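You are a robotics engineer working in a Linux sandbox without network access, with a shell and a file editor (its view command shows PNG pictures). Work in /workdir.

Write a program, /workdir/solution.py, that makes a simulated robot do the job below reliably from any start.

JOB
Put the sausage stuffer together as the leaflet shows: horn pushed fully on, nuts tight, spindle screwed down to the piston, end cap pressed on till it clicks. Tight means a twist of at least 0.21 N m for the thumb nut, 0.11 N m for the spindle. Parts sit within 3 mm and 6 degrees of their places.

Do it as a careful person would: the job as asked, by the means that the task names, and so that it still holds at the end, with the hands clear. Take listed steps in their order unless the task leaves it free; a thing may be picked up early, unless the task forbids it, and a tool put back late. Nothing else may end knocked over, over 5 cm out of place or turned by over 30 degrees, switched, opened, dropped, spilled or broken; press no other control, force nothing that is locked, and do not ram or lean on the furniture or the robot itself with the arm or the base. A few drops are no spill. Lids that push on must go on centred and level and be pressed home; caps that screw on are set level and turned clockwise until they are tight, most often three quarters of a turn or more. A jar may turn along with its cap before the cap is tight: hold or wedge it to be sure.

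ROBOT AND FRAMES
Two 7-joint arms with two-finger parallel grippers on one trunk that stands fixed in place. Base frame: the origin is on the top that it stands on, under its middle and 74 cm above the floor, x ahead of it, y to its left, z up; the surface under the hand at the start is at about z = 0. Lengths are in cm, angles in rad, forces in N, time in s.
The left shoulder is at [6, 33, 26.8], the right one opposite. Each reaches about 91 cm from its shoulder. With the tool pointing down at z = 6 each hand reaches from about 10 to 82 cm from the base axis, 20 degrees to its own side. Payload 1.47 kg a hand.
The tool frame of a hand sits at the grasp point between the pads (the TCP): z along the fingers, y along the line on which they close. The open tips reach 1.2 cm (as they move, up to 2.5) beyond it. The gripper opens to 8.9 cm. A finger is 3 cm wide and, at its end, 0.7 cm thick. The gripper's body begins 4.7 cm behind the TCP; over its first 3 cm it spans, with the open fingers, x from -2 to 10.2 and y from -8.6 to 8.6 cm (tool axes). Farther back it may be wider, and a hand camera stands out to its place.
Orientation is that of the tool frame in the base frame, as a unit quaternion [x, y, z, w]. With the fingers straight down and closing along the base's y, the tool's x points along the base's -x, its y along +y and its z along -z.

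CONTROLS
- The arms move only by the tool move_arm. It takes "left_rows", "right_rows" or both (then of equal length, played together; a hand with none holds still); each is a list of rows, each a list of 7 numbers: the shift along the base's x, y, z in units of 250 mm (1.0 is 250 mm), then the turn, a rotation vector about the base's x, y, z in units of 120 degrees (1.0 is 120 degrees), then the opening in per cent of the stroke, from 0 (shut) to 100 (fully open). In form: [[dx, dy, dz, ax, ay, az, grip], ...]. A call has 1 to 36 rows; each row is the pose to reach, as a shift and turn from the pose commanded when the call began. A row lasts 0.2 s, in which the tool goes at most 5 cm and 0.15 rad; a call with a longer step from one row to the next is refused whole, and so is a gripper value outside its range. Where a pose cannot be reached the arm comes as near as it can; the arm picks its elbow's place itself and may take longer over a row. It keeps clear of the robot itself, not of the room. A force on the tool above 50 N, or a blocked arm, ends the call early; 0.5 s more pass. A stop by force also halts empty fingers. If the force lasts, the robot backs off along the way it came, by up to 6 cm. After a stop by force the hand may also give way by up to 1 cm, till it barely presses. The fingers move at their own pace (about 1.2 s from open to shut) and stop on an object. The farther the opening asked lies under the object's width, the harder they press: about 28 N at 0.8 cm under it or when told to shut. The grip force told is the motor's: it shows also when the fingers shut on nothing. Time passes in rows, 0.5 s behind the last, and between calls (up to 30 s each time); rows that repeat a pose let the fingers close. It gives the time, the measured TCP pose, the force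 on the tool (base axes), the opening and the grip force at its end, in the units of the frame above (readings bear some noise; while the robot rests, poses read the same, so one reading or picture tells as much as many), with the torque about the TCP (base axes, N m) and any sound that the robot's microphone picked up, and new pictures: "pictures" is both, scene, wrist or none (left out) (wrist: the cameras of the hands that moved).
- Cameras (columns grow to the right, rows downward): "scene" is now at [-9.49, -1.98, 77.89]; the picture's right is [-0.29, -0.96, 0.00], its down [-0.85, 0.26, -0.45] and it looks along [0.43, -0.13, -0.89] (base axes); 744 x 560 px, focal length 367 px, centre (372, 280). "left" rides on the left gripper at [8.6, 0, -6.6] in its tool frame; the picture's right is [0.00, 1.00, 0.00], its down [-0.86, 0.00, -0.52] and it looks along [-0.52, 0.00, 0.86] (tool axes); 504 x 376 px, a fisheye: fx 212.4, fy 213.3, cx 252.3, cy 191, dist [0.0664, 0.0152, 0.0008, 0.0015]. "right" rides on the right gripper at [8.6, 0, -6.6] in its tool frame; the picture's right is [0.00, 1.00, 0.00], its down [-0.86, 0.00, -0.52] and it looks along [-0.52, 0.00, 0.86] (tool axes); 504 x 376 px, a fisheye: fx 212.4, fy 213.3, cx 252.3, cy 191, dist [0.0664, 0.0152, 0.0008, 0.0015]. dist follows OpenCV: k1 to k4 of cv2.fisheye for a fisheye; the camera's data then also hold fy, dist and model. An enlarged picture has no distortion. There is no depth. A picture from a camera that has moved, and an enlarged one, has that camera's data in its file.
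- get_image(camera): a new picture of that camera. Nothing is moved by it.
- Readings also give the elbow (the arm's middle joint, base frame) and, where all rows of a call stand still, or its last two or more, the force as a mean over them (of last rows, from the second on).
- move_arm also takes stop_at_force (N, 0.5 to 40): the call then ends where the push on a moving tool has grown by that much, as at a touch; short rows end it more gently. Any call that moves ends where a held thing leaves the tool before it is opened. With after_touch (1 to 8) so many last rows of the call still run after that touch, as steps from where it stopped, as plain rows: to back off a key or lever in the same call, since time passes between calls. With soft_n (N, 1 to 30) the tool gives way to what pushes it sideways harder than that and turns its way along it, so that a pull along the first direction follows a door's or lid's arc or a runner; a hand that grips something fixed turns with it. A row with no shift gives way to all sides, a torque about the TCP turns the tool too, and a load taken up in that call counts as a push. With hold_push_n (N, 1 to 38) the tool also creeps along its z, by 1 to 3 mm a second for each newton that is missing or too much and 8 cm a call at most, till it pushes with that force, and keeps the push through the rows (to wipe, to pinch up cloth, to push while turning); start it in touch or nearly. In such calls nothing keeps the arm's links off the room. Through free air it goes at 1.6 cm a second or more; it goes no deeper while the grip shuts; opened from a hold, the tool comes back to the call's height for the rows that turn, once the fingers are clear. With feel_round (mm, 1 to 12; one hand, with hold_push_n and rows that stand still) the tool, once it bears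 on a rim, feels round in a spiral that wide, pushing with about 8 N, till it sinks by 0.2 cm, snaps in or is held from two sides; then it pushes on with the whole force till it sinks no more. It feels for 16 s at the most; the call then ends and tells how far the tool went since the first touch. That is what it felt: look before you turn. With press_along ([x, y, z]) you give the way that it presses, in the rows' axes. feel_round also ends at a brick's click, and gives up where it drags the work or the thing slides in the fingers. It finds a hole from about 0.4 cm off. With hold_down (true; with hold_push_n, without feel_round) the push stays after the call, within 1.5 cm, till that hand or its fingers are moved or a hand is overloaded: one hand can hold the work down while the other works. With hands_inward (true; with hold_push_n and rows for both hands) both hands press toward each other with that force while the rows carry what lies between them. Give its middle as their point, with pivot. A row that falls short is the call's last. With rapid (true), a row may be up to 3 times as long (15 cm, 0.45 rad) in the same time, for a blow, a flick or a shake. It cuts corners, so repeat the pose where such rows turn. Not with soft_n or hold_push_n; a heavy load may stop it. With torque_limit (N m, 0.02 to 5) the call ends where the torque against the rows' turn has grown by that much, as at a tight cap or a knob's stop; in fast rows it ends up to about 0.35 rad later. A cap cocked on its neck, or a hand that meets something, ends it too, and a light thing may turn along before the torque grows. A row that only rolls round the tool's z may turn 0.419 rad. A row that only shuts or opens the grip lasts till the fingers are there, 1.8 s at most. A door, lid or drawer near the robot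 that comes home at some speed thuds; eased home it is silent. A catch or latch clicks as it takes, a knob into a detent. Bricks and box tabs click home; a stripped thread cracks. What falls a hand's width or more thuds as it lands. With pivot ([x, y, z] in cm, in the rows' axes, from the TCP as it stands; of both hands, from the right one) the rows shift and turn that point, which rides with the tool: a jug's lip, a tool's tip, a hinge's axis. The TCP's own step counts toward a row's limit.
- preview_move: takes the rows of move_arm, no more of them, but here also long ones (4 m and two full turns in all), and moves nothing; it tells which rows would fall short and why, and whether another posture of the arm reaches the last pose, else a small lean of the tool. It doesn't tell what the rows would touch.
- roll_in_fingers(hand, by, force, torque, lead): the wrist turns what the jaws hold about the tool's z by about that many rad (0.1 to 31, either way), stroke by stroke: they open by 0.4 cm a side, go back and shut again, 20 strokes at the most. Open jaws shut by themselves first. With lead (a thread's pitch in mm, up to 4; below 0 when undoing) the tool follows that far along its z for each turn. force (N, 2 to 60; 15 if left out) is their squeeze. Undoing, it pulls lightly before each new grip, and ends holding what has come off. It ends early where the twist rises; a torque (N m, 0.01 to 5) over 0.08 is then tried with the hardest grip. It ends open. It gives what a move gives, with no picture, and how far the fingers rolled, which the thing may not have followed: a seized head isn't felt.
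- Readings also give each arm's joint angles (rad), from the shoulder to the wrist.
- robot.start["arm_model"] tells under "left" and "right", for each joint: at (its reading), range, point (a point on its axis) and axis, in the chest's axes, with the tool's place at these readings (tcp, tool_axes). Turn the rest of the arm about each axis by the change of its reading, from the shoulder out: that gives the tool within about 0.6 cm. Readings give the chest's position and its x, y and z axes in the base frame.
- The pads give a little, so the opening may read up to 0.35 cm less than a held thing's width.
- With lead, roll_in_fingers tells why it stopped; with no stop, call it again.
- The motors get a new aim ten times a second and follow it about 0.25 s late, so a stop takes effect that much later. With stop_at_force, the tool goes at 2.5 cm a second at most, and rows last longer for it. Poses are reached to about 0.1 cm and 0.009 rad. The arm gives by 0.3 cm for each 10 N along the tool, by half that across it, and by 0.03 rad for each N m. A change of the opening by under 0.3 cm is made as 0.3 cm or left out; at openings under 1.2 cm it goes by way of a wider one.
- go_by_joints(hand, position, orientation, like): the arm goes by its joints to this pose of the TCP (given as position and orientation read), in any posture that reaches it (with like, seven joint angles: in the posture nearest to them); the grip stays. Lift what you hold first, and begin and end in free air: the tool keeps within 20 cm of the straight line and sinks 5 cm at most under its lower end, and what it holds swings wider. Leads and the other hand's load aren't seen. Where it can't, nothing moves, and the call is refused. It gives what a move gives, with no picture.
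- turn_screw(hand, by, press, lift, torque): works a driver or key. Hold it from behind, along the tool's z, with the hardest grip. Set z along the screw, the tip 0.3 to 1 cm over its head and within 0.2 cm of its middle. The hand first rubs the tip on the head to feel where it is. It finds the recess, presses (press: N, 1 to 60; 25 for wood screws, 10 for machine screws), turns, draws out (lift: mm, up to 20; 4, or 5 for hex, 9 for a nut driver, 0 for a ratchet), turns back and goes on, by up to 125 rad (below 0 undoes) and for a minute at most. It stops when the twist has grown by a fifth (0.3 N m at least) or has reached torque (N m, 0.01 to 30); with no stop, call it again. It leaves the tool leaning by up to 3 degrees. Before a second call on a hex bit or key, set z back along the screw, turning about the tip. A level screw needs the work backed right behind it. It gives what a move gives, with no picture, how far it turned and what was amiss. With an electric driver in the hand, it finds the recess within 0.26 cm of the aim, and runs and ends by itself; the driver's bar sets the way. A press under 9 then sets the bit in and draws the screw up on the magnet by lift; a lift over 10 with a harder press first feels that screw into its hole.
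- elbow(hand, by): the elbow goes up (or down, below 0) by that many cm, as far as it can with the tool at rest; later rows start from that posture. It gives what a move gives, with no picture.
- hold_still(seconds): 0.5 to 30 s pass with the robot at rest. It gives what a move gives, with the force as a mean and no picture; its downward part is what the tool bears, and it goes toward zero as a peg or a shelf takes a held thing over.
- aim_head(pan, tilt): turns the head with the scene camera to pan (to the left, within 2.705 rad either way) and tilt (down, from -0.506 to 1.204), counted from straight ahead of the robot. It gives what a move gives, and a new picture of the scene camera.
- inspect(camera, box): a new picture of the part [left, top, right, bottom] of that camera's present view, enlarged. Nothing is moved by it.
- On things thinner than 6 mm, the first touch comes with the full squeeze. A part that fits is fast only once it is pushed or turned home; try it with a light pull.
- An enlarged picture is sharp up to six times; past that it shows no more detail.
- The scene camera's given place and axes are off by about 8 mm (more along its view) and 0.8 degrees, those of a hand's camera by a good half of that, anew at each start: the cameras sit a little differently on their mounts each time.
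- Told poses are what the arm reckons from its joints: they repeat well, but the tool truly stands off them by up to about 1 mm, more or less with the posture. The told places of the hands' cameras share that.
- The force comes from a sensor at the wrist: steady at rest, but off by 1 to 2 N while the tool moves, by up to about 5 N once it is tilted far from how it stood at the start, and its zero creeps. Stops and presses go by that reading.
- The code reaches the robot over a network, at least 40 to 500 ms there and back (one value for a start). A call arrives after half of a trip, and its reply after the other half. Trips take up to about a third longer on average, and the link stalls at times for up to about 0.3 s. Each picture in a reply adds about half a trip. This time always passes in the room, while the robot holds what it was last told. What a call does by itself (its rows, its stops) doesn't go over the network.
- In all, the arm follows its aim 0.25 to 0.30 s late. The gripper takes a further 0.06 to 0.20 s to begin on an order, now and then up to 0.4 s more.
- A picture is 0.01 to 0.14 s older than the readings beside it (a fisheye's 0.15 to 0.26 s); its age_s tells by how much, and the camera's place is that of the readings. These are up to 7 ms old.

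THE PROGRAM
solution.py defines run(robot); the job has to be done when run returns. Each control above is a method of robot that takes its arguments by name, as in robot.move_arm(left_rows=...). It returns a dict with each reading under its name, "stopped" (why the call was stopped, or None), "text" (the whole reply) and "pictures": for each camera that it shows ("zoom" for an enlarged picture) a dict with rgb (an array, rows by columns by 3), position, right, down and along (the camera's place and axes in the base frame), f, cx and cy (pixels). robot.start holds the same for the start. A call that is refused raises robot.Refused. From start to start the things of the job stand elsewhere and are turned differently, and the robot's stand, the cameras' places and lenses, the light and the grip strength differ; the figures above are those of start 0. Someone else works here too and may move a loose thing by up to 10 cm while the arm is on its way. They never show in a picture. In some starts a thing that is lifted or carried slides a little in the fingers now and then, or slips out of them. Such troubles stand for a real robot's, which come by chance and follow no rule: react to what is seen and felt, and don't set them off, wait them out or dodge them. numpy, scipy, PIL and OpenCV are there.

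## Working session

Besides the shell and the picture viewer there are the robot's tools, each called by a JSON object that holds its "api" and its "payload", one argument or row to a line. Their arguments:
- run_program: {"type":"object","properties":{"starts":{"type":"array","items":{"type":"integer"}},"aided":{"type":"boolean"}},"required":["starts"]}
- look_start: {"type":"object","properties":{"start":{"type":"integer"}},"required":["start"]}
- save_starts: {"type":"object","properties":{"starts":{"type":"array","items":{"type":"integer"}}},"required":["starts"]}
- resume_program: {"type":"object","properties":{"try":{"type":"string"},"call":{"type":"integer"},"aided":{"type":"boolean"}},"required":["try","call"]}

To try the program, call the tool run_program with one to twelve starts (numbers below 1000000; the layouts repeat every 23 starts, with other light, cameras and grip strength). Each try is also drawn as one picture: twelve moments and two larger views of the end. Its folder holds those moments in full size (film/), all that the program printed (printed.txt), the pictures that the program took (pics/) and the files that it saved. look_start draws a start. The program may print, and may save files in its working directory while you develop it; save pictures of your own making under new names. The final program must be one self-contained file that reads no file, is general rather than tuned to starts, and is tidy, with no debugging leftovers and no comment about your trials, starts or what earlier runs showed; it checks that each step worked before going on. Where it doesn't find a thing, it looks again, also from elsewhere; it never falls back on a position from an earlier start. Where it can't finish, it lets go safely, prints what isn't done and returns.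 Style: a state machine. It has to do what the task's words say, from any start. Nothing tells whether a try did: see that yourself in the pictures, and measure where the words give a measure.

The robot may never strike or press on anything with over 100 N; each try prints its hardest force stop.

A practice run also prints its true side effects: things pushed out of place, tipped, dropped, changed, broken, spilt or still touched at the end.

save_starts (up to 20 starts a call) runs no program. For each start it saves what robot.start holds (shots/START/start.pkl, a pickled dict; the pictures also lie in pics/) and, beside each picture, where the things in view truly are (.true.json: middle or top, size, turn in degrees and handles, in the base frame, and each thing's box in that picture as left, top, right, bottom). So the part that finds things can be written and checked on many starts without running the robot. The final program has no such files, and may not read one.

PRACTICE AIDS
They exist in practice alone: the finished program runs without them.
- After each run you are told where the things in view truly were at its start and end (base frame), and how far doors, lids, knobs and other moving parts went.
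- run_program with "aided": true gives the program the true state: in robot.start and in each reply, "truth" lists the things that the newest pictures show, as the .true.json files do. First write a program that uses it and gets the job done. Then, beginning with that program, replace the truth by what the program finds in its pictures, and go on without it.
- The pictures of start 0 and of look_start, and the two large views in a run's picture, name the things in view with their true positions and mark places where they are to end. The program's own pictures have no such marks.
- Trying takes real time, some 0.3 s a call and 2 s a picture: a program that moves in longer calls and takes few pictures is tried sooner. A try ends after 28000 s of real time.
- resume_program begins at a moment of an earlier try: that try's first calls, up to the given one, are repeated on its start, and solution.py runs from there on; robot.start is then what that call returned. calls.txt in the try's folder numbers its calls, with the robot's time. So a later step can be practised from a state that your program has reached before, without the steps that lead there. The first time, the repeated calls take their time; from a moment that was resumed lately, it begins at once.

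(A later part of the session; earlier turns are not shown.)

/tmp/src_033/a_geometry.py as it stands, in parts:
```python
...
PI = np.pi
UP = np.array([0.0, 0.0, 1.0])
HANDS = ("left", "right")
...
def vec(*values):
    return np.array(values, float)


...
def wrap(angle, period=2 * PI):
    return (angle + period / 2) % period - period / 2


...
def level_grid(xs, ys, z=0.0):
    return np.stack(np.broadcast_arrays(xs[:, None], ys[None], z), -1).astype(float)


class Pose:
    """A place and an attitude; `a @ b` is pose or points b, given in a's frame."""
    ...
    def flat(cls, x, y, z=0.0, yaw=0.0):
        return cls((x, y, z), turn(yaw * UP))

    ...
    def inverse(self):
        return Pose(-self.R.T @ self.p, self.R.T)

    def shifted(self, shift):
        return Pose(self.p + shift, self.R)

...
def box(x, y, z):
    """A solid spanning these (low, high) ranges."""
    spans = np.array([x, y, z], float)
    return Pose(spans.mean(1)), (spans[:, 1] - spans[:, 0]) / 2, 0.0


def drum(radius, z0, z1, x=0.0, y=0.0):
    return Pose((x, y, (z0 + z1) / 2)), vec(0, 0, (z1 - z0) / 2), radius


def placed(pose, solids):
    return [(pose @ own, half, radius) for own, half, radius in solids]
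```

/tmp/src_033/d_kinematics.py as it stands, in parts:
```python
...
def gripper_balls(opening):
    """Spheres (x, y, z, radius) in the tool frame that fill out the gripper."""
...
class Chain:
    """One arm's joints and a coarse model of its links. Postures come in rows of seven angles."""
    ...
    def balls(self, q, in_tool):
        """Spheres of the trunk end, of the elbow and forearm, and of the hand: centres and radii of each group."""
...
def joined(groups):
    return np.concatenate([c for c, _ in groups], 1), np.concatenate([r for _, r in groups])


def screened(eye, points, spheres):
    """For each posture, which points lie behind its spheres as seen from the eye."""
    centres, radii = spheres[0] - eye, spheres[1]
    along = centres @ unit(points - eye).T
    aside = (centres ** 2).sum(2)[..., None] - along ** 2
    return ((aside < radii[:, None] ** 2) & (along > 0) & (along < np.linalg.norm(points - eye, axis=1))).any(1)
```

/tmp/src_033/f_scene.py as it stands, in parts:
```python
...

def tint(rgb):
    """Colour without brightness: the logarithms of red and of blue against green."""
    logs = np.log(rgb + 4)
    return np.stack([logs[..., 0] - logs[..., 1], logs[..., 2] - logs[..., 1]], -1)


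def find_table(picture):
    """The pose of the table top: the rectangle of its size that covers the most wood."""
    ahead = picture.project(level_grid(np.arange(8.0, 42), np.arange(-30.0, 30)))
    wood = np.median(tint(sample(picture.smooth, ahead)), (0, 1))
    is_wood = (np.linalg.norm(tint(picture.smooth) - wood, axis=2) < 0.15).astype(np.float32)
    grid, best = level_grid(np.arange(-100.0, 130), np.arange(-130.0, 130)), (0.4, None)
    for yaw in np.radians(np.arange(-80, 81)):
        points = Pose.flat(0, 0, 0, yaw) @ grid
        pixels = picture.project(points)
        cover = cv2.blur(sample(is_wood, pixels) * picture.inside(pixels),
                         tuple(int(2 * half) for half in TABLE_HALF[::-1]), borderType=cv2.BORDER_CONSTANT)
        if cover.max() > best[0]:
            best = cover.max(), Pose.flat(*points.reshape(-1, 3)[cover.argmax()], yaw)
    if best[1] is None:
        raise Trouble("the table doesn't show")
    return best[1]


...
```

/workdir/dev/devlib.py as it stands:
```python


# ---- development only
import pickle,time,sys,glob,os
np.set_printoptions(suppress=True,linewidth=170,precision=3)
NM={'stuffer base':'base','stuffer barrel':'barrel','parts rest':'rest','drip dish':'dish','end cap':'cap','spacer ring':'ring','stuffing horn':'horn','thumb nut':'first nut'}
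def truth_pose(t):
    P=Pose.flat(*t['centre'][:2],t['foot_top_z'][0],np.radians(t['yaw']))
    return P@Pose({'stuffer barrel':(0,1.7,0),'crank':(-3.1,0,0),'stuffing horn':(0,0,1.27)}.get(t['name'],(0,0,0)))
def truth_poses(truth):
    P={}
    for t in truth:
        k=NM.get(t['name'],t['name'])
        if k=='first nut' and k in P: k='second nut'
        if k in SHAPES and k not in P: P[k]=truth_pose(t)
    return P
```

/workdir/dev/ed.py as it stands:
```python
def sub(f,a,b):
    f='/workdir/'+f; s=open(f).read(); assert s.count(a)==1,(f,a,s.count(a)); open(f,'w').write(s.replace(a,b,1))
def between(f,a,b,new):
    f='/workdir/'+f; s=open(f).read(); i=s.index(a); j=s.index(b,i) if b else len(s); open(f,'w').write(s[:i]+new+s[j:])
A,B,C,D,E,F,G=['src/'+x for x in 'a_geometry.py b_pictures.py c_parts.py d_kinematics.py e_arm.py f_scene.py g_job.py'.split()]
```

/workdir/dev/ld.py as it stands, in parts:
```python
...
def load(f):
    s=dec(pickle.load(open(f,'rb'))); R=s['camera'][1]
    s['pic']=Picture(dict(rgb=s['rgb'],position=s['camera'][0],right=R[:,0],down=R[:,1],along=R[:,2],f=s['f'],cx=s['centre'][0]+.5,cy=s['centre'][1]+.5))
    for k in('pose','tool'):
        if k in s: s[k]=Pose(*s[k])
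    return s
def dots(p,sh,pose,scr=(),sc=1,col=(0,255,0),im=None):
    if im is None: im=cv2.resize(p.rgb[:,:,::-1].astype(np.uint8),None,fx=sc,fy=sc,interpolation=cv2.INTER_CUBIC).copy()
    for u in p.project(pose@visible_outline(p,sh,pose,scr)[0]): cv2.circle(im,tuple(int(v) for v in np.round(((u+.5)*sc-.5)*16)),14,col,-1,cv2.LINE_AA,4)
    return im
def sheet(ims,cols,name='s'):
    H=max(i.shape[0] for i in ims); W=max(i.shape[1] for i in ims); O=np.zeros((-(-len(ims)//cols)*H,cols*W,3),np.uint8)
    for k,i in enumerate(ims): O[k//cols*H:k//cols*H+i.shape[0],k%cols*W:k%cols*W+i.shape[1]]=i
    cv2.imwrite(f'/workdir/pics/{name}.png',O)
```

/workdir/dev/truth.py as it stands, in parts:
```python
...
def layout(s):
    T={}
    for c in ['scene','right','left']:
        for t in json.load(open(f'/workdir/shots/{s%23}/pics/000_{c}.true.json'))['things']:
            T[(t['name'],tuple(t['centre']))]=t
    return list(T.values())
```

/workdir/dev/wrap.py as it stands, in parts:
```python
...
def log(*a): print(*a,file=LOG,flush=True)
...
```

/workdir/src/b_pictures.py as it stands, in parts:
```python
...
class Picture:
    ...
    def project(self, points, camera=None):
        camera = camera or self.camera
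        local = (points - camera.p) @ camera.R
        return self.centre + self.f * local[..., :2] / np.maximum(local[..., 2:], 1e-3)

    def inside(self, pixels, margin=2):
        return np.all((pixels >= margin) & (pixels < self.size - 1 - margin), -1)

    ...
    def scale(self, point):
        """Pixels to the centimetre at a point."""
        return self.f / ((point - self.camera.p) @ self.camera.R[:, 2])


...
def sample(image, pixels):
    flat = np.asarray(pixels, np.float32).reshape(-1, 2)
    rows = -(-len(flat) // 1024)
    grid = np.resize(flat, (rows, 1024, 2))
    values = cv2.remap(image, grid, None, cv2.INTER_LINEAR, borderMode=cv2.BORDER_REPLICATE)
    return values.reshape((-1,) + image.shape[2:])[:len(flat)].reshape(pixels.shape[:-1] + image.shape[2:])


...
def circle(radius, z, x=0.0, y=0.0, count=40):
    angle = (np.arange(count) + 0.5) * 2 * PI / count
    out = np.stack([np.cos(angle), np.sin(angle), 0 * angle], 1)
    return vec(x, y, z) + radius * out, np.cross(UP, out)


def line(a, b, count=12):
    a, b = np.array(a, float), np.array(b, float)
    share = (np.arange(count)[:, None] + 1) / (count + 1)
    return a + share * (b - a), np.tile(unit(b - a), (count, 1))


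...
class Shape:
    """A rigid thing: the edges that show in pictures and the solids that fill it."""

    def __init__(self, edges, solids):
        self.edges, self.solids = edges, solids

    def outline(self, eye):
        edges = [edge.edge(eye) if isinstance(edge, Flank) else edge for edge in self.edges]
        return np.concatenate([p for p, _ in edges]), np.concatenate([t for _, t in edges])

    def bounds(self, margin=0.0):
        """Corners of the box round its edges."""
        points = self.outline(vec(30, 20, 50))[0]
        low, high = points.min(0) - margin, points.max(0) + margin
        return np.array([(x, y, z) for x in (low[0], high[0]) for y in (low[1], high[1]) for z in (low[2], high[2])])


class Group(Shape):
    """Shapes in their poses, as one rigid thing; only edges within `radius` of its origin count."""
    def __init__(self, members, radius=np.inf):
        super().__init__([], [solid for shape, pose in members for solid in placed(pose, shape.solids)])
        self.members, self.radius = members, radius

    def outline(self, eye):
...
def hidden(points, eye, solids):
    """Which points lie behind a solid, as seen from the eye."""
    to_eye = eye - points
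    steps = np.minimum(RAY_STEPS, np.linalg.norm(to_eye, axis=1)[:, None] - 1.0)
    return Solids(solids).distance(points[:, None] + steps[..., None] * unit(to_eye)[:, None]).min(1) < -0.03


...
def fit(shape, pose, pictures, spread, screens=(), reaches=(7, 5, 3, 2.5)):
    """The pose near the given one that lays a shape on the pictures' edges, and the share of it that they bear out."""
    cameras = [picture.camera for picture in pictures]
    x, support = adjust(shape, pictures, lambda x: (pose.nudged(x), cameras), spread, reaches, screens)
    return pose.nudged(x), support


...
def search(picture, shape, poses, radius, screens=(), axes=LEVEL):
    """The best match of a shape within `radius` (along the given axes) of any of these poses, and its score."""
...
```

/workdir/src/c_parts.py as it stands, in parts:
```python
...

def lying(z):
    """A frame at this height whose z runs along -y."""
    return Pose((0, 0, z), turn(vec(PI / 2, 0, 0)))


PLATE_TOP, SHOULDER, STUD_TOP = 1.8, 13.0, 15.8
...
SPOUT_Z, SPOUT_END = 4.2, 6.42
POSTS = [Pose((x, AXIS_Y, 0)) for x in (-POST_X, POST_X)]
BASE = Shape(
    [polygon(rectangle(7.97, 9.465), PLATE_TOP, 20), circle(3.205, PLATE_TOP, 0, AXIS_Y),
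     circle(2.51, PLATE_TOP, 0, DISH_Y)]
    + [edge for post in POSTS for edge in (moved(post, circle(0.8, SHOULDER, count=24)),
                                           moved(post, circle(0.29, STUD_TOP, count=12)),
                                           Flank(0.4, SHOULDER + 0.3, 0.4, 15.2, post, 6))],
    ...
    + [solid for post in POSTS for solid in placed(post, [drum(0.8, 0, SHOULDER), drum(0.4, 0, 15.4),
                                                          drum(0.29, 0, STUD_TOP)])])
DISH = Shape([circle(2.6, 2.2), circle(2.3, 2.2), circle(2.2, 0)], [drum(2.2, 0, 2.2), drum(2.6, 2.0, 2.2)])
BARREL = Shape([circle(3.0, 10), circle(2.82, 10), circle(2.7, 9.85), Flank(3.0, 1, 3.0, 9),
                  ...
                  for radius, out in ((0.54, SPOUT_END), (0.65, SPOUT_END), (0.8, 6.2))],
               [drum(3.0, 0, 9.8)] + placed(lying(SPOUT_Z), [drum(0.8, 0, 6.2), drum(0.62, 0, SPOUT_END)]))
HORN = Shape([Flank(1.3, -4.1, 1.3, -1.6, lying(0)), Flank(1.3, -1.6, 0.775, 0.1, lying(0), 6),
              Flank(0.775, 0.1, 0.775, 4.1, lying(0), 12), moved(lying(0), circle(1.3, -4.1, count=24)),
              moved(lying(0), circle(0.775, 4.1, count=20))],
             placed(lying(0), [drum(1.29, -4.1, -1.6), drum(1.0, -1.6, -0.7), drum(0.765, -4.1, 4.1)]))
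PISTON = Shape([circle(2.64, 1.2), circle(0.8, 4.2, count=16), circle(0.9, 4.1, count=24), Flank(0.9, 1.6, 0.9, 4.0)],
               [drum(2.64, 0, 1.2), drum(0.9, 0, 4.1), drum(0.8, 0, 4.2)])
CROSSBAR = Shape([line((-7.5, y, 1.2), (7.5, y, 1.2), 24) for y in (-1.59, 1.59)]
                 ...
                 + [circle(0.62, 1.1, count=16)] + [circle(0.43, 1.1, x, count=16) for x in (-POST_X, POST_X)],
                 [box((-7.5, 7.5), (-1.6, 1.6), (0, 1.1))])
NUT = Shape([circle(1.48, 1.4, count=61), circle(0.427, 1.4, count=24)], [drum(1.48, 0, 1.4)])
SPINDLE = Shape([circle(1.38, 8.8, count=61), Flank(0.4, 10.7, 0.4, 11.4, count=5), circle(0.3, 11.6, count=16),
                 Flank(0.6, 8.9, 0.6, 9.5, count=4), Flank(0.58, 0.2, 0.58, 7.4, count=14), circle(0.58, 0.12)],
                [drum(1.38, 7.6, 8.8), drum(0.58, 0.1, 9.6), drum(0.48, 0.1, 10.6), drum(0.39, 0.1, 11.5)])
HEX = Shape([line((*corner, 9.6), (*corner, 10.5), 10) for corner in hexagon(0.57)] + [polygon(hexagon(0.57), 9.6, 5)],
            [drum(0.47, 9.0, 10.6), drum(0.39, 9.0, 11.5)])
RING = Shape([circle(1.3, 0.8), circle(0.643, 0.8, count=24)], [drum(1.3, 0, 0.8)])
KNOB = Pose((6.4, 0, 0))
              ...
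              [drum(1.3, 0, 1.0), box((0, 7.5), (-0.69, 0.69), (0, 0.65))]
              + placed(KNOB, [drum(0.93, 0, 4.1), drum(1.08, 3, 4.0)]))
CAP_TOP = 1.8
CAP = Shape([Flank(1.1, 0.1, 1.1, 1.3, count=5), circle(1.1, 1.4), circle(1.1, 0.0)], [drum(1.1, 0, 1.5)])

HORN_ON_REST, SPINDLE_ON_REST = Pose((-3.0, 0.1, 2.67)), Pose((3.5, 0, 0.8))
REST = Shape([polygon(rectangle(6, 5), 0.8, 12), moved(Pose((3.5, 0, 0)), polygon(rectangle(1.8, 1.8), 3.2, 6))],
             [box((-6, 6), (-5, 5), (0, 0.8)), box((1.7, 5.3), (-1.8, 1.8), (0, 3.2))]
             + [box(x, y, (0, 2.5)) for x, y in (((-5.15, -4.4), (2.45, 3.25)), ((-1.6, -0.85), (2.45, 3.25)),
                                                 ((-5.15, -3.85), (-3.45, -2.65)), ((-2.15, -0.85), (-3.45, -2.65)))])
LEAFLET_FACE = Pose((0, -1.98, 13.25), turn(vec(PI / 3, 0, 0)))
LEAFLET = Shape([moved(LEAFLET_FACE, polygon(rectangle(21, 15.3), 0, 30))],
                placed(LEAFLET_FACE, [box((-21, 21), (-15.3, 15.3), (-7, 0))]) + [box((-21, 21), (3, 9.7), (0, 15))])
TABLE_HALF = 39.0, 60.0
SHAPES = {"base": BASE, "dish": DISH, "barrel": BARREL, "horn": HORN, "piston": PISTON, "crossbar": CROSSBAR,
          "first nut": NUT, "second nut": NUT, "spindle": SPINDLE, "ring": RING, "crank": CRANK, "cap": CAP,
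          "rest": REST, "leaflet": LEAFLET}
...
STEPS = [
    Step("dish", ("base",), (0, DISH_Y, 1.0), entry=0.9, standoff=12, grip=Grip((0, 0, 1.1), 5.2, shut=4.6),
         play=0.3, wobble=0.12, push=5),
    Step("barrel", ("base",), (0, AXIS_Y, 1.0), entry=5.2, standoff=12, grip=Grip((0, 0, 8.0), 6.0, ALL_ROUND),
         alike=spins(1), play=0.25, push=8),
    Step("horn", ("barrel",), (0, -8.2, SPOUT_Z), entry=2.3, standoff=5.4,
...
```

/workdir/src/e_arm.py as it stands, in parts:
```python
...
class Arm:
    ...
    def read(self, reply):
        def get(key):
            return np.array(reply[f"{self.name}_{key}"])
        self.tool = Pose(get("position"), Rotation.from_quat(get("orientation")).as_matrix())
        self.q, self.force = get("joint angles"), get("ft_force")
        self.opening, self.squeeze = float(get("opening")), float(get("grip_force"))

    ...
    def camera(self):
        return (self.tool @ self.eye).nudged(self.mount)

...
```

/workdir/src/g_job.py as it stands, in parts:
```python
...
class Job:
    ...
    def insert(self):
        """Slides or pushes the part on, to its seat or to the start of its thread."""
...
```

View /workdir/pics/s.png

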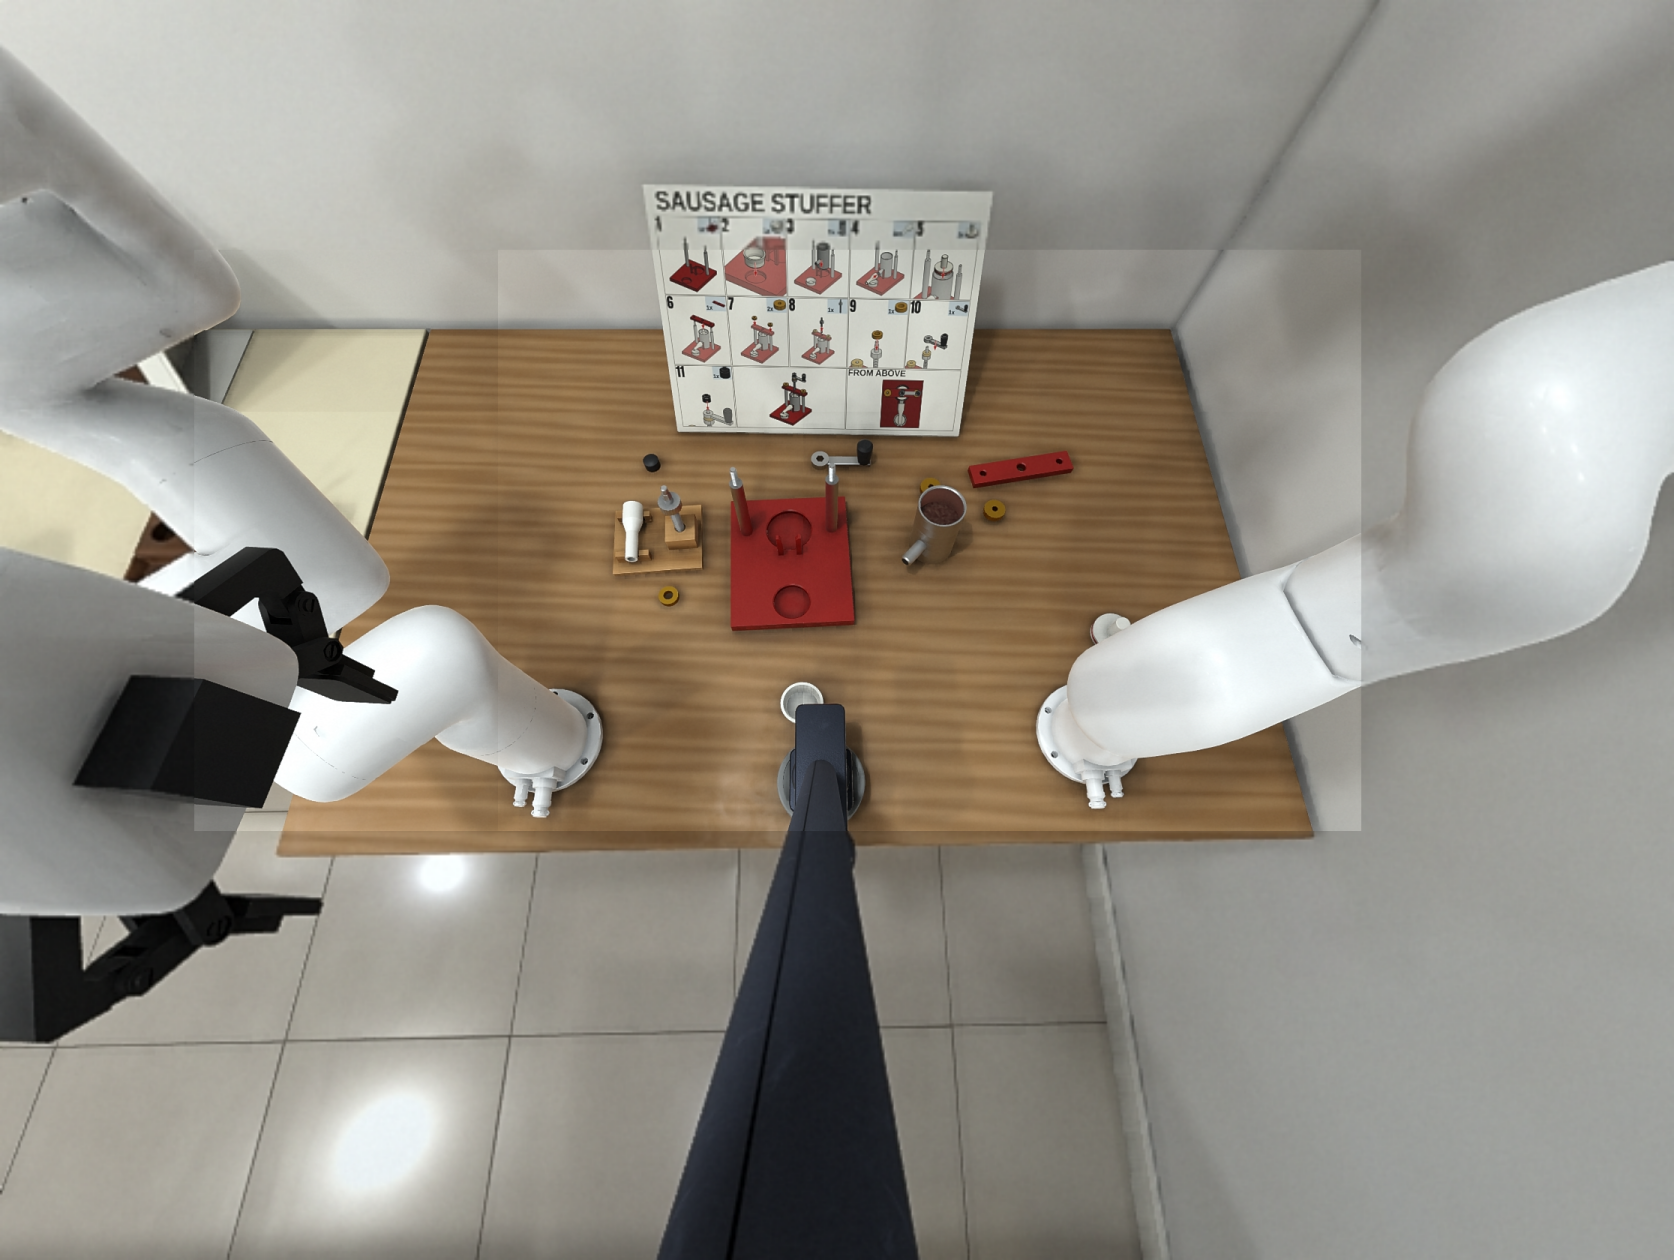

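```bash
cd /workdir; cat > dev/md.py <<'EOF'
exec(open('/workdir/dev/ld.py').read()); sys.path.insert(0,'/workdir/dev'); from truth import layout
import re
def mosaics(pat='03[03]'):
    for d in sorted(glob.glob(f'/workdir/runs/{pat}_start*')):
        n=int(d.split('start')[1]); s=load(sorted(glob.glob(d+'/m*.pkl'))[0]); s['n']=n; s['dir']=d; s['T']=truth_poses(layout(n)); yield s
EOF
cat > /tmp/t.py <<'EOF'
exec(open('/workdir/dev/md.py').read())
import collections; R=collections.defaultdict(list)
M={'base':[(0,-2,1.8),(5,-5,1.8),(-5,-5,1.8)],'crossbar':[(3,0,1.2),(-3,0,1.2)],'first nut':circle(1,1.4,count=6)[0],'ring':circle(.97,.8,count=6)[0],'cap':[(0,0,1.5)],
 'crank':[(6.4,0,4)],'crank hub':circle(.9,1,count=6)[0],'crank arm':[(2.5,0,.65),(4,0,.65)],'dish':circle(1.2,1,count=6)[0],'dish rim':circle(2.45,2.2,count=8)[0],'piston':circle(1.9,1.2,count=8)[0],'barrel':circle(.7,8.6,count=6)[0],'barrel rim':circle(2.85,10,count=8)[0],'barrel spout':[(0,-5,4.6)],
 'horn':[(0,2.5,.3),(0,-2,.3)],'spindle':circle(1,8.8,count=6)[0],'rest':[(0,-3,.8),(0,3,.8)]}
crops=[]
for s in mosaics():
    p=s['pic']; T=s['T']; B=fit(BASE,search(p,BASE,[T['base']],3)[0],[p],(1,1,0,0,0,.05))[0]; off=B.p-T['base'].p
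    c=sample(p.smooth,p.project(level_grid(np.arange(8.,42),np.arange(-30.,30)))).reshape(-1,3); wood=np.median(tint(c),0); wb=np.median(c[:,1])
    R['wood abs'].append(np.r_[wood,wb]); t=tint(c)-wood; k=np.linalg.norm(t,axis=1)<.2
    R['wood sd'].append(np.r_[t[k].std(0),np.log(c[k,1]).std()]); R['off'].append(off)
    for k,m in M.items():
        nm=k if k in SHAPES else k.split()[0]; Q,sup=fit(SHAPES[nm],search(p,SHAPES[nm],[T[nm].shifted(off)],.8)[0],[p],(.3,.3,0,0,0,.05),reaches=(3,2.5))
        R['sup '+nm].append([sup,np.linalg.norm(Q.p-T[nm].p-off),0])
        if sup>.45:
            c=np.median(sample(p.smooth,p.project(Q@np.array(m,float))),0); R[k].append(np.r_[tint(c)-wood,np.log(c[1]/wb)])
for k,v in R.items():
    v=np.array(v); print(f'{k:16s}{len(v):3d}',*[np.percentile(v[:,i],[0,15,50,85,100]).round(2) for i in range(2 if 'sup' in k else 3)])
EOF
OMP_NUM_THREADS=1 python /tmp/t.py | sort
```

```text
barrel           24 [0.11 0.12 0.16 0.19 0.21] [0.19 0.2  0.22 0.24 0.26] [-1.   -0.88 -0.61 -0.46 -0.23]
barrel rim       24 [-0.25 -0.24 -0.21 -0.18 -0.13] [0.25 0.3  0.32 0.34 0.35] [-0.08  0.06  0.21  0.33  0.63]
barrel spout     24 [-0.3  -0.29 -0.27  0.04  0.27] [0.16 0.25 0.35 0.37 0.38] [-0.84 -0.45  0.78  1.    1.06]
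base             21 [0.76 0.86 0.94 1.   1.03] [0.24 0.25 0.28 0.3  0.36] [-1.12 -1.06 -0.89 -0.7  -0.59]
cap              22 [-0.32 -0.29 -0.28 -0.26 -0.26] [0.34 0.36 0.38 0.39 0.4 ] [-1.28 -0.98 -0.79 -0.58 -0.42]
crank            22 [-0.29 -0.29 -0.28 -0.26 -0.23] [0.33 0.37 0.38 0.39 0.41] [-1.29 -1.04 -0.86 -0.71  0.76]
crank arm        22 [-0.29 -0.28 -0.27 -0.25 -0.13] [0.25 0.33 0.35 0.36 0.37] [-0.21  0.09  0.25  0.43  1.04]
crank hub        22 [-0.29 -0.28 -0.27 -0.25 -0.23] [0.32 0.33 0.34 0.35 0.37] [0.21 0.28 0.4  0.51 1.07]
crossbar         22 [0.88 0.96 1.   1.06 1.08] [0.23 0.25 0.27 0.27 0.3 ] [-1.39 -1.26 -1.12 -0.93 -0.88]
dish             22 [-0.29 -0.28 -0.27 -0.26 -0.25] [0.28 0.32 0.33 0.34 0.37] [-0.78  0.14  0.41  0.53  0.63]
dish rim         22 [-0.28 -0.27 -0.26 -0.25 -0.24] [0.29 0.31 0.33 0.34 0.34] [0.12 0.48 0.78 0.93 0.97]
first nut        22 [0.02 0.04 0.06 0.07 0.08] [-1.03 -1.   -0.98 -0.94 -0.61] [-0.37 -0.23 -0.1  -0.02  0.23]
horn             24 [-0.3  -0.27 -0.27 -0.26 -0.25] [0.29 0.31 0.33 0.35 0.36] [0.39 0.57 0.78 0.86 0.94]
off              24 [-1.79 -1.08 -0.12  0.98  2.06] [-0.88 -0.75  0.01  0.68  2.3 ] [0. 0. 0. 0. 0.]
piston           17 [-0.28 -0.28 -0.27 -0.26 -0.25] [0.3  0.32 0.33 0.33 0.34] [0.47 0.66 0.74 0.8  0.88]
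rest             16 [-0.14  0.03  0.04  0.05  0.05] [-0.12 -0.11 -0.09 -0.05  0.2 ] [-0.33 -0.11 -0.05  0.07  0.15]
ring             23 [-0.07  0.03  0.04  0.05  0.27] [-1.04 -0.98 -0.92 -0.9   0.28] [-0.91 -0.03  0.05  0.17  0.47]
spindle          24 [-0.29 -0.28 -0.28 -0.27 -0.26] [0.33 0.35 0.35 0.36 0.37] [0.08 0.14 0.25 0.45 0.56]
sup barrel       72 [0.5  0.6  0.69 0.75 0.84] [0.08 0.12 0.34 0.71 0.86]
sup base         24 [0.36 0.45 0.57 0.68 0.76] [0.   0.   0.   0.12 0.25]
sup cap          24 [0.12 0.74 0.91 0.93 0.94] [0.02 0.18 0.39 0.63 1.01]
sup crank        72 [0.14 0.63 0.86 0.9  0.93] [0.09 0.13 0.39 0.77 0.95]
sup crossbar     24 [0.28 0.72 0.87 0.93 0.93] [0.05 0.18 0.36 0.59 0.71]
sup dish         48 [0.02 0.52 0.88 0.96 0.98] [0.03 0.24 0.47 0.74 0.99]
sup first nut    24 [0.18 0.65 0.89 0.92 0.96] [0.08 0.21 0.43 0.69 1.02]
sup horn         24 [0.48 0.82 0.88 0.95 0.96] [0.02 0.13 0.36 0.59 0.76]
sup piston       24 [0.05 0.25 0.82 0.88 0.92] [0.09 0.26 0.47 0.74 1.  ]
sup rest         24 [0.35 0.39 0.52 0.6  0.67] [0.05 0.09 0.31 0.51 0.73]
sup ring         24 [0.11 0.83 0.93 0.96 0.99] [0.06 0.13 0.32 0.57 0.67]
sup spindle      24 [0.56 0.64 0.69 0.73 0.76] [0.03 0.08 0.27 0.51 0.73]
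wood abs         24 [0.17 0.24 0.28 0.32 0.33] [-0.44 -0.39 -0.37 -0.31 -0.27] [ 73.37  78.86  91.78 102.37 111.24]
wood sd          24 [0.02 0.02 0.03 0.03 0.03] [0.03 0.03 0.04 0.04 0.04] [0.16 0.19 0.22 0.25 0.27]
```

```bash
cd /workdir; cat > /tmp/t.py <<'EOF'
exec(open('/workdir/dev/md.py').read())
ims=[]
for s in mosaics():
    p=s['pic']; u=p.project(s['T']['barrel']@vec(0,0,5)).astype(int); ims.append(s['rgb'][u[1]-100:u[1]+100,u[0]-100:u[0]+100,::-1])
sheet(ims,8)
EOF
python /tmp/t.py
```

```text
(no output)
```

View /workdir/pics/s.png

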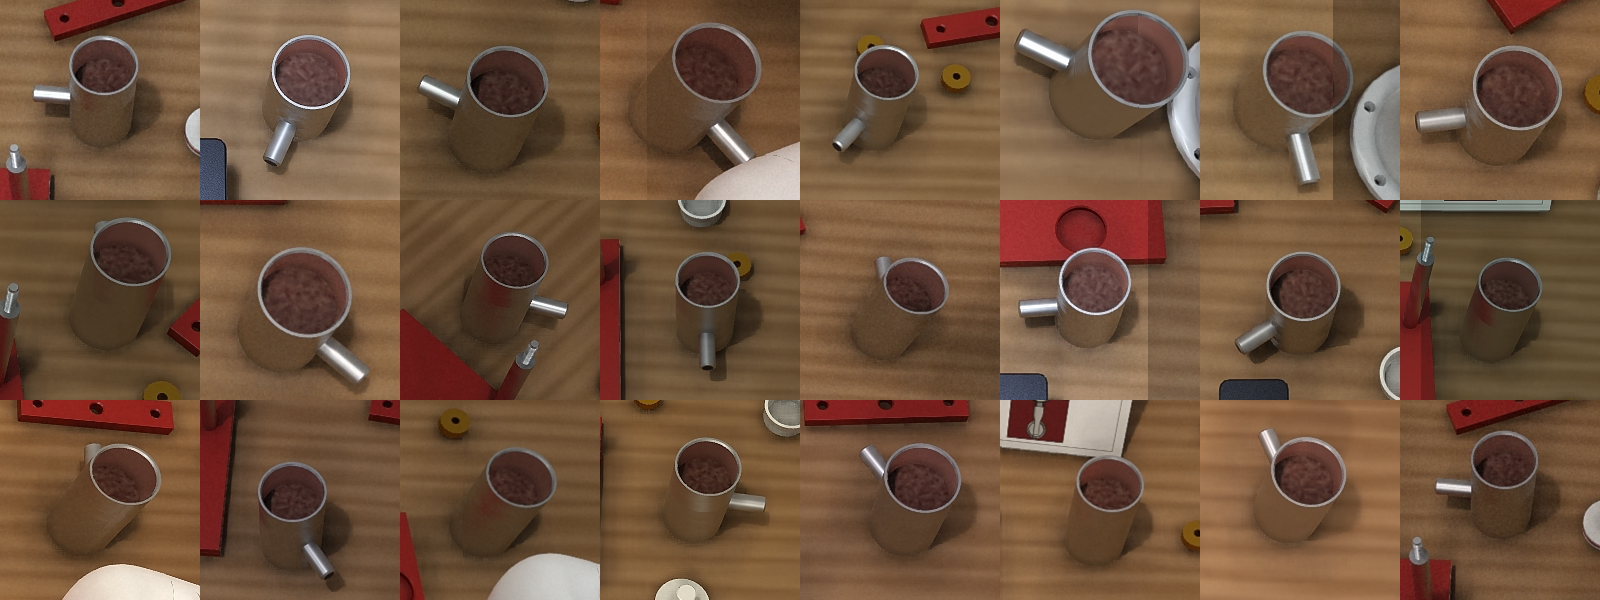

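```bash
cd /workdir; cat > /tmp/e5.py <<'EOF'
exec(open('/workdir/dev/ed.py').read())
sub(B,'''    """A rigid thing: the edges that show in pictures and the solids that fill it."""

    def __init__(self, edges, solids):
        self.edges, self.solids = edges, solids
''','''    """A rigid thing: the edges that show in pictures, the solids that fill it, points of each of its colours,
    and the turn about its z after which it looks the same."""

    def __init__(self, edges, solids, period=0.0, **marks):
        self.edges, self.solids, self.period = edges, solids, period
        self.marks = {colour: np.array(points, float) for colour, points in marks.items()}
''')
sub(B,'''for solid in placed(pose, shape.solids)])
        self.members, self.radius = members, radius
''','''for solid in placed(pose, shape.solids)], 2 * PI)
        self.members, self.radius = members, radius
        for shape, pose in members:
            for colour, points in shape.marks.items():
                self.marks[colour] = np.r_[self.marks.get(colour, np.zeros((0, 3))), pose @ points]
''')
open('/workdir/'+B,'a').write('''

# ------------------------------------------------------------------- colours

WOOD = vec(0.28, -0.37)
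COLOURS = {"wood": (0, 0), "light": (-0.27, 0.34), "red": (0.97, 0.27), "brass": (0.05, -0.95), "meat": (0.16, 0.22)}


def tint(rgb):
    """Colour without brightness: the logarithms of red and of blue against green."""
    logs = np.log(rgb + 4)
    return np.stack([logs[..., 0] - logs[..., 1], logs[..., 2] - logs[..., 1]], -1)


def colour_maps(picture, table):
    """For each colour, where the picture shows it. The wood at these points of the table sets the white balance."""
    pixels = picture.project(table)
    wood = sample(picture.smooth, pixels)
    wood = wood[picture.inside(pixels) & (np.linalg.norm(tint(wood) - WOOD, axis=1) < 0.3)]
    wood = wood if len(wood) else 90 * np.exp([[WOOD[0], 0, WOOD[1]]])
    tints = tint(picture.smooth) - np.median(tint(wood), 0)
    nearest = np.argmin([np.sum((tints - colour) ** 2, 2) for colour in COLOURS.values()], 0)
    maps = {colour: nearest == index for index, colour in enumerate(COLOURS)}
    dark = picture.smooth[..., 1] < 0.74 * np.median(wood[:, 1])
    maps["black"], maps["light"] = maps["light"] & dark, maps["light"] & ~dark
    blur = 0.15 * picture.scale(table.mean(0))
    return {colour: cv2.GaussianBlur(shown.astype(np.float32), (0, 0), blur) for colour, shown in maps.items()}


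def open_marks(shape, pose):
    """The marks of a shape that show from above, in their places."""
    marks = {colour: pose @ points for colour, points in shape.marks.items()}
    marks = {colour: points[~hidden(points, pose.p + 200 * UP, placed(pose, shape.solids))]
             for colour, points in marks.items()}
    return {colour: points for colour, points in marks.items() if len(points) > 2}


def colour_match(picture, maps, shape, pose, screens):
    """The share of a shape's marks that have their colour, for the colour that does worst."""
    shares = []
    for colour, points in open_marks(shape, pose).items():
        pixels = picture.project(points)
        shown = picture.inside(pixels) & ~hidden(points, picture.camera.p, placed(pose, shape.solids) + screens)
        shares.append(np.sum(shown * sample(maps[colour], pixels)) / max(shown.sum(), 0.6 * len(points)))
    return min(shares)


def sightings(picture, maps, shape, lies, spots, screens):
    """Poses in which a shape may lie on these spots: proposed by its colours, then laid on the picture's edges.
    Each comes with the share of its outline that is borne out."""
    size = np.abs(shape.bounds()[:, :2]).max()
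    period = shape.period if lies.tilt < 0.05 else 2 * PI
    yaws = np.arange(0, max(period, 0.1), PI / 12)
    shares = []
    for yaw in yaws:
        alive, share = np.arange(len(spots)), np.ones(len(spots))
        for colour, points in open_marks(shape, Pose.flat(0, 0, 0, yaw) @ lies).items():
            if len(alive):
                pixels = picture.project(points + spots[alive, None])
                share[alive] *= np.mean(sample(maps[colour], pixels) * picture.inside(pixels), 1)
                alive = np.flatnonzero(share > 0.3)
        shares.append(share)
    shares, found = np.array(shares), []
    turns = np.linspace(-0.13, 0.13, 2 + int(size / 2)) if period else (0,)
    while shares.max() > 0.3 and len(found) < 8:
        row, index = np.unravel_index(shares.argmax(), shares.shape)
        poses = [Pose.flat(*spots[index], yaws[row] + more) @ lies for more in turns]
        pose = search(picture, shape, poses, 0.7 + 0.15 * size, screens)[0]
        loose = size > 7
        pose, support = fit(shape, pose, [picture], (0.5, 0.5, 0.7 * loose, 0.01 * loose, 0.01 * loose, 0.1 * bool(period)),
                            screens, (4, 3, 2.5))
        found.append((Pose.flat(*pose.p[:2], spots[index, 2], (pose @ lies.inverse()).yaw) @ Pose(lies.p * UP, lies.R), support))
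        shares[np.ix_(np.abs(wrap(yaws - yaws[row], period or 1)) < 0.4,
                      np.linalg.norm(spots - spots[index], axis=1) < 1.2 + 0.25 * size)] = 0
    return found
''')
between(F,'def tint(rgb)','def find_table','')
# marks
sub(C,'''def lying(z):''','''def dots(radius, z, count=8):
    return circle(radius, z, count=count)[0]


def lying(z):''')
sub(C,'''drum(0.29, 0, STUD_TOP)])])
''','''drum(0.29, 0, STUD_TOP)])],
    2 * PI, red=list(product((-7.2, -4, 4, 7.2), (-8.7, -3, 1.5, 8.7), [PLATE_TOP])),
    light=[post @ (STUD_TOP - down) * UP + post.p * vec(1, 1, 0) for post in POSTS for down in (0, 0.01)])
'''.replace(''',
    light=[post @ (STUD_TOP - down) * UP + post.p * vec(1, 1, 0) for post in POSTS for down in (0, 0.01)])''',')'))
sub(C,'drum(2.6, 2.0, 2.2)])','drum(2.6, 2.0, 2.2)],\n             light=dots(2.1, 2.2, 12))')
sub(C,'drum(0.62, 0, SPOUT_END)]))','drum(0.62, 0, SPOUT_END)]),\n               2 * PI, meat=dots(1.9, 9.85), light=line((0, -3.8, 5), (0, -6.4, 5), 5)[0])')
sub(C,'drum(0.765, -4.1, 4.1)]))','drum(0.765, -4.1, 4.1)]),\n             2 * PI, light=[(x, y, 1.15) for x in (-0.65, 0.65) for y in (2, 3.6)] + [(0, y, 0.8) for y in (-0.5, -2, -3.6)])')
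sub(C,'drum(0.8, 0, 4.2)])','drum(0.8, 0, 4.2)], light=dots(2.1, 1.2, 12))')
sub(C,'[box((-7.5, 7.5), (-1.6, 1.6), (0, 1.1))])','[box((-7.5, 7.5), (-1.6, 1.6), (0, 1.1))], PI, red=list(product((-7, -3, 3, 7), (-1.1, 1.1), [1.2])))')
sub(C,'[drum(1.48, 0, 1.4)])','[drum(1.48, 0, 1.4)], brass=dots(1.05, 1.4))')
sub(C,'drum(0.39, 0.1, 11.5)])\nHEX','drum(0.39, 0.1, 11.5)],\n                light=dots(1.0, 8.8))\nHEX')
sub(C,'[drum(1.3, 0, 0.8)])','[drum(1.3, 0, 0.8)], brass=dots(0.97, 0.8))')
sub(C,'drum(1.08, 3, 4.0)]))','drum(1.08, 3, 4.0)]),\n              2 * PI, black=KNOB @ dots(0.6, 4.2), light=np.r_[dots(0.95, 1.0, 6), line((1, 0, 0.65), (5.5, 0, 0.65), 3)[0]])')
sub(C,'[drum(1.1, 0, 1.5)])','[drum(1.1, 0, 1.5)],\n            black=dots(0.7, 1.5))')
sub(C,'(3, 9.7), (0, 15))])','''(3, 9.7), (0, 15))],
                2 * PI, light=LEAFLET_FACE @ list(product((-20, -12, -5, 5, 20), (-14.5, -8, 0, 14), [0])),
                wood=list(product((-18, -9, 0, 9, 18), [-11.5], [0])) + list(product((-23, 23), (-8, -4), [0])))''')
EOF
python /tmp/e5.py; cat > /tmp/t.py <<'EOF'
exec(open('/workdir/dev/md.py').read())
ST={s.name:s for s in STEPS}
def robot_spheres(s):
    st=pickle.load(open(s['dir']+'/start.pkl','rb')); gs=[]
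    for h in HANDS: gs+=Chain(st['arm_model'][h],np.array(st['chest position']),1 if h=='right' else -1).balls(s['q'][h][None],gripper_balls(8.88))
    return joined(gs)
for s in list(mosaics())[int(sys.argv[1])::2]:
    t0=time.time(); p=s['pic']; T=s['T']; tb=s['table']
    seen,sup=fit(BASE,search(p,BASE,[T['base']],3.5)[0],[p],(1,1,1,.015,.015,.03)); p.camera=T['base']@seen.inverse()@p.camera
    spots=tb@level_grid(np.arange(-38,38,.5),np.arange(-59,59,.5)).reshape(-1,3); spots=spots[spots[:,0]>-3]
    c,r=robot_spheres(s); spots=spots[~screened(p.camera.p,spots,(c,r-1))[0]]
    maps=colour_maps(p,spots[::20]); out=[]
    for k in ('leaflet','base','rest','barrel','crossbar','crank','piston','dish','first nut','ring','cap'):
        sh=Group([(REST,Pose()),(HORN,HORN_ON_REST),(SPINDLE,SPINDLE_ON_REST)]) if k=='rest' else SHAPES[k]
        scr=[x for j in T if j!=k and not(k=='rest' and j in('horn','spindle')) and not('nut' in j and 'nut' in k) and j in('base','leaflet','barrel') for x in placed(T[j],SHAPES[j].solids)]
        F=[(Q,sup,colour_match(p,maps,sh,Q,scr)) for Q,sup in sightings(p,maps,sh,Pose(),spots,scr)]
        def err(Q): return min(np.linalg.norm(Q.p-T[j].p)+(10*abs(wrap(Q.yaw-T[j].yaw,sh.period)) if sh.period else 0) for j in T if j[-3:]==k[-3:])
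        good=[(a*b,a,b,err(Q)) for Q,a,b in F if err(Q)<1.5]; bad=[a*b for Q,a,b in F if err(Q)>=1.5]
        out.append(f"{k[-4:]} "+('%2.0f e%.1f'%(100*max(good)[0],max(good)[3]) if good else '  --   ')+'/%2.0f'%(100*max(bad,default=0)))
    print(s['n'],'|'.join(out),round(time.time()-t0),flush=True)
EOF
OMP_NUM_THREADS=1 python /tmp/t.py 0 > /tmp/o1 & OMP_NUM_THREADS=1 python /tmp/t.py 1; wait; cat /tmp/o1
```

```text
101 flet 78 e0.5/38|base 74 e0.0/26|rest   --   /30|rrel 82 e0.1/ 0|sbar   --   / 0|rank   --   /30|ston   --   /21|dish   --   /25| nut 90 e0.0/46|ring 94 e0.0/52|cap   --   /68 38
103 flet 77 e0.4/27|base 72 e0.0/39|rest   --   /20|rrel 74 e0.3/ 0|sbar   --   / 0|rank 85 e0.3/18|ston   --   /21|dish   --   /26| nut 95 e0.2/65|ring 91 e0.2/41|cap   --   /40 41
105 flet 80 e0.5/23|base 74 e0.0/32|rest   --   /23|rrel 77 e0.2/62|sbar   --   / 0|rank 90 e0.1/17|ston   --   /22|dish   --   /33| nut 90 e0.2/52|ring 94 e0.1/44|cap   --   /35 40
107 flet 77 e0.5/31|base 70 e0.0/37|rest   --   /14|rrel 66 e0.1/ 0|sbar   --   / 0|rank 85 e0.1/10|ston   --   /14|dish   --   /30| nut 94 e0.1/59|ring 91 e0.2/36|cap   --   /37 39
109 flet 81 e0.4/31|base 78 e0.0/36|rest   --   /27|rrel 68 e0.2/ 0|sbar   --   / 0|rank 89 e0.1/23|ston   --   /25|dish   --   /27| nut 87 e0.0/62|ring 89 e0.1/43|cap   --   /42 40
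111 flet 81 e0.8/40|base 77 e0.0/32|rest   --   /43|rrel 77 e0.3/ 0|sbar   --   / 0|rank   --   / 4|ston   --   /24|dish   --   /40| nut 93 e0.2/69|ring 87 e0.0/38|cap   --   /49 39
113 flet 82 e0.5/22|base 75 e0.0/33|rest   --   /29|rrel 72 e0.2/ 0|sbar   --   / 0|rank   --   /32|ston   --   /30|dish   --   /32| nut 91 e0.2/45|ring 94 e0.1/46|cap   --   /33 40
115 flet 74 e0.8/16|base 75 e0.0/30|rest   --   /23|rrel   --   / 0|sbar   --   / 0|rank 81 e0.2/26|ston   --   /19|dish   --   /26| nut 90 e0.2/66|ring 90 e0.2/49|cap   --   /32 39
117 flet 79 e0.5/35|base 72 e0.0/32|rest   --   /41|rrel 75 e0.1/ 0|sbar   --   / 4|rank   --   / 0|ston   --   /19|dish   --   /26| nut 87 e0.2/58|ring 86 e0.0/37|cap   --   /40 40
119 flet 75 e0.4/26|base 74 e0.0/31|rest   --   /35|rrel 75 e0.2/ 0|sbar   --   / 0|rank   --   / 0|ston   --   /26|dish   --   /38| nut 91 e0.1/38|ring 88 e0.2/43|cap   --   /43 41
121 flet 83 e0.5/31|base 76 e0.0/23|rest   --   /34|rrel   --   / 0|sbar   --   / 0|rank   --   /26|ston   --   /19|dish   --   /30| nut 89 e0.3/40|ring 94 e0.1/49|cap   --   /37 39
123 flet 77 e0.4/35|base 81 e0.0/29|rest   --   /27|rrel 75 e0.2/ 0|sbar   --   / 0|rank   --   / 0|ston   --   /23|dish   --   /37| nut 84 e0.1/52|ring 89 e0.2/48|cap   --   /41 40
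```

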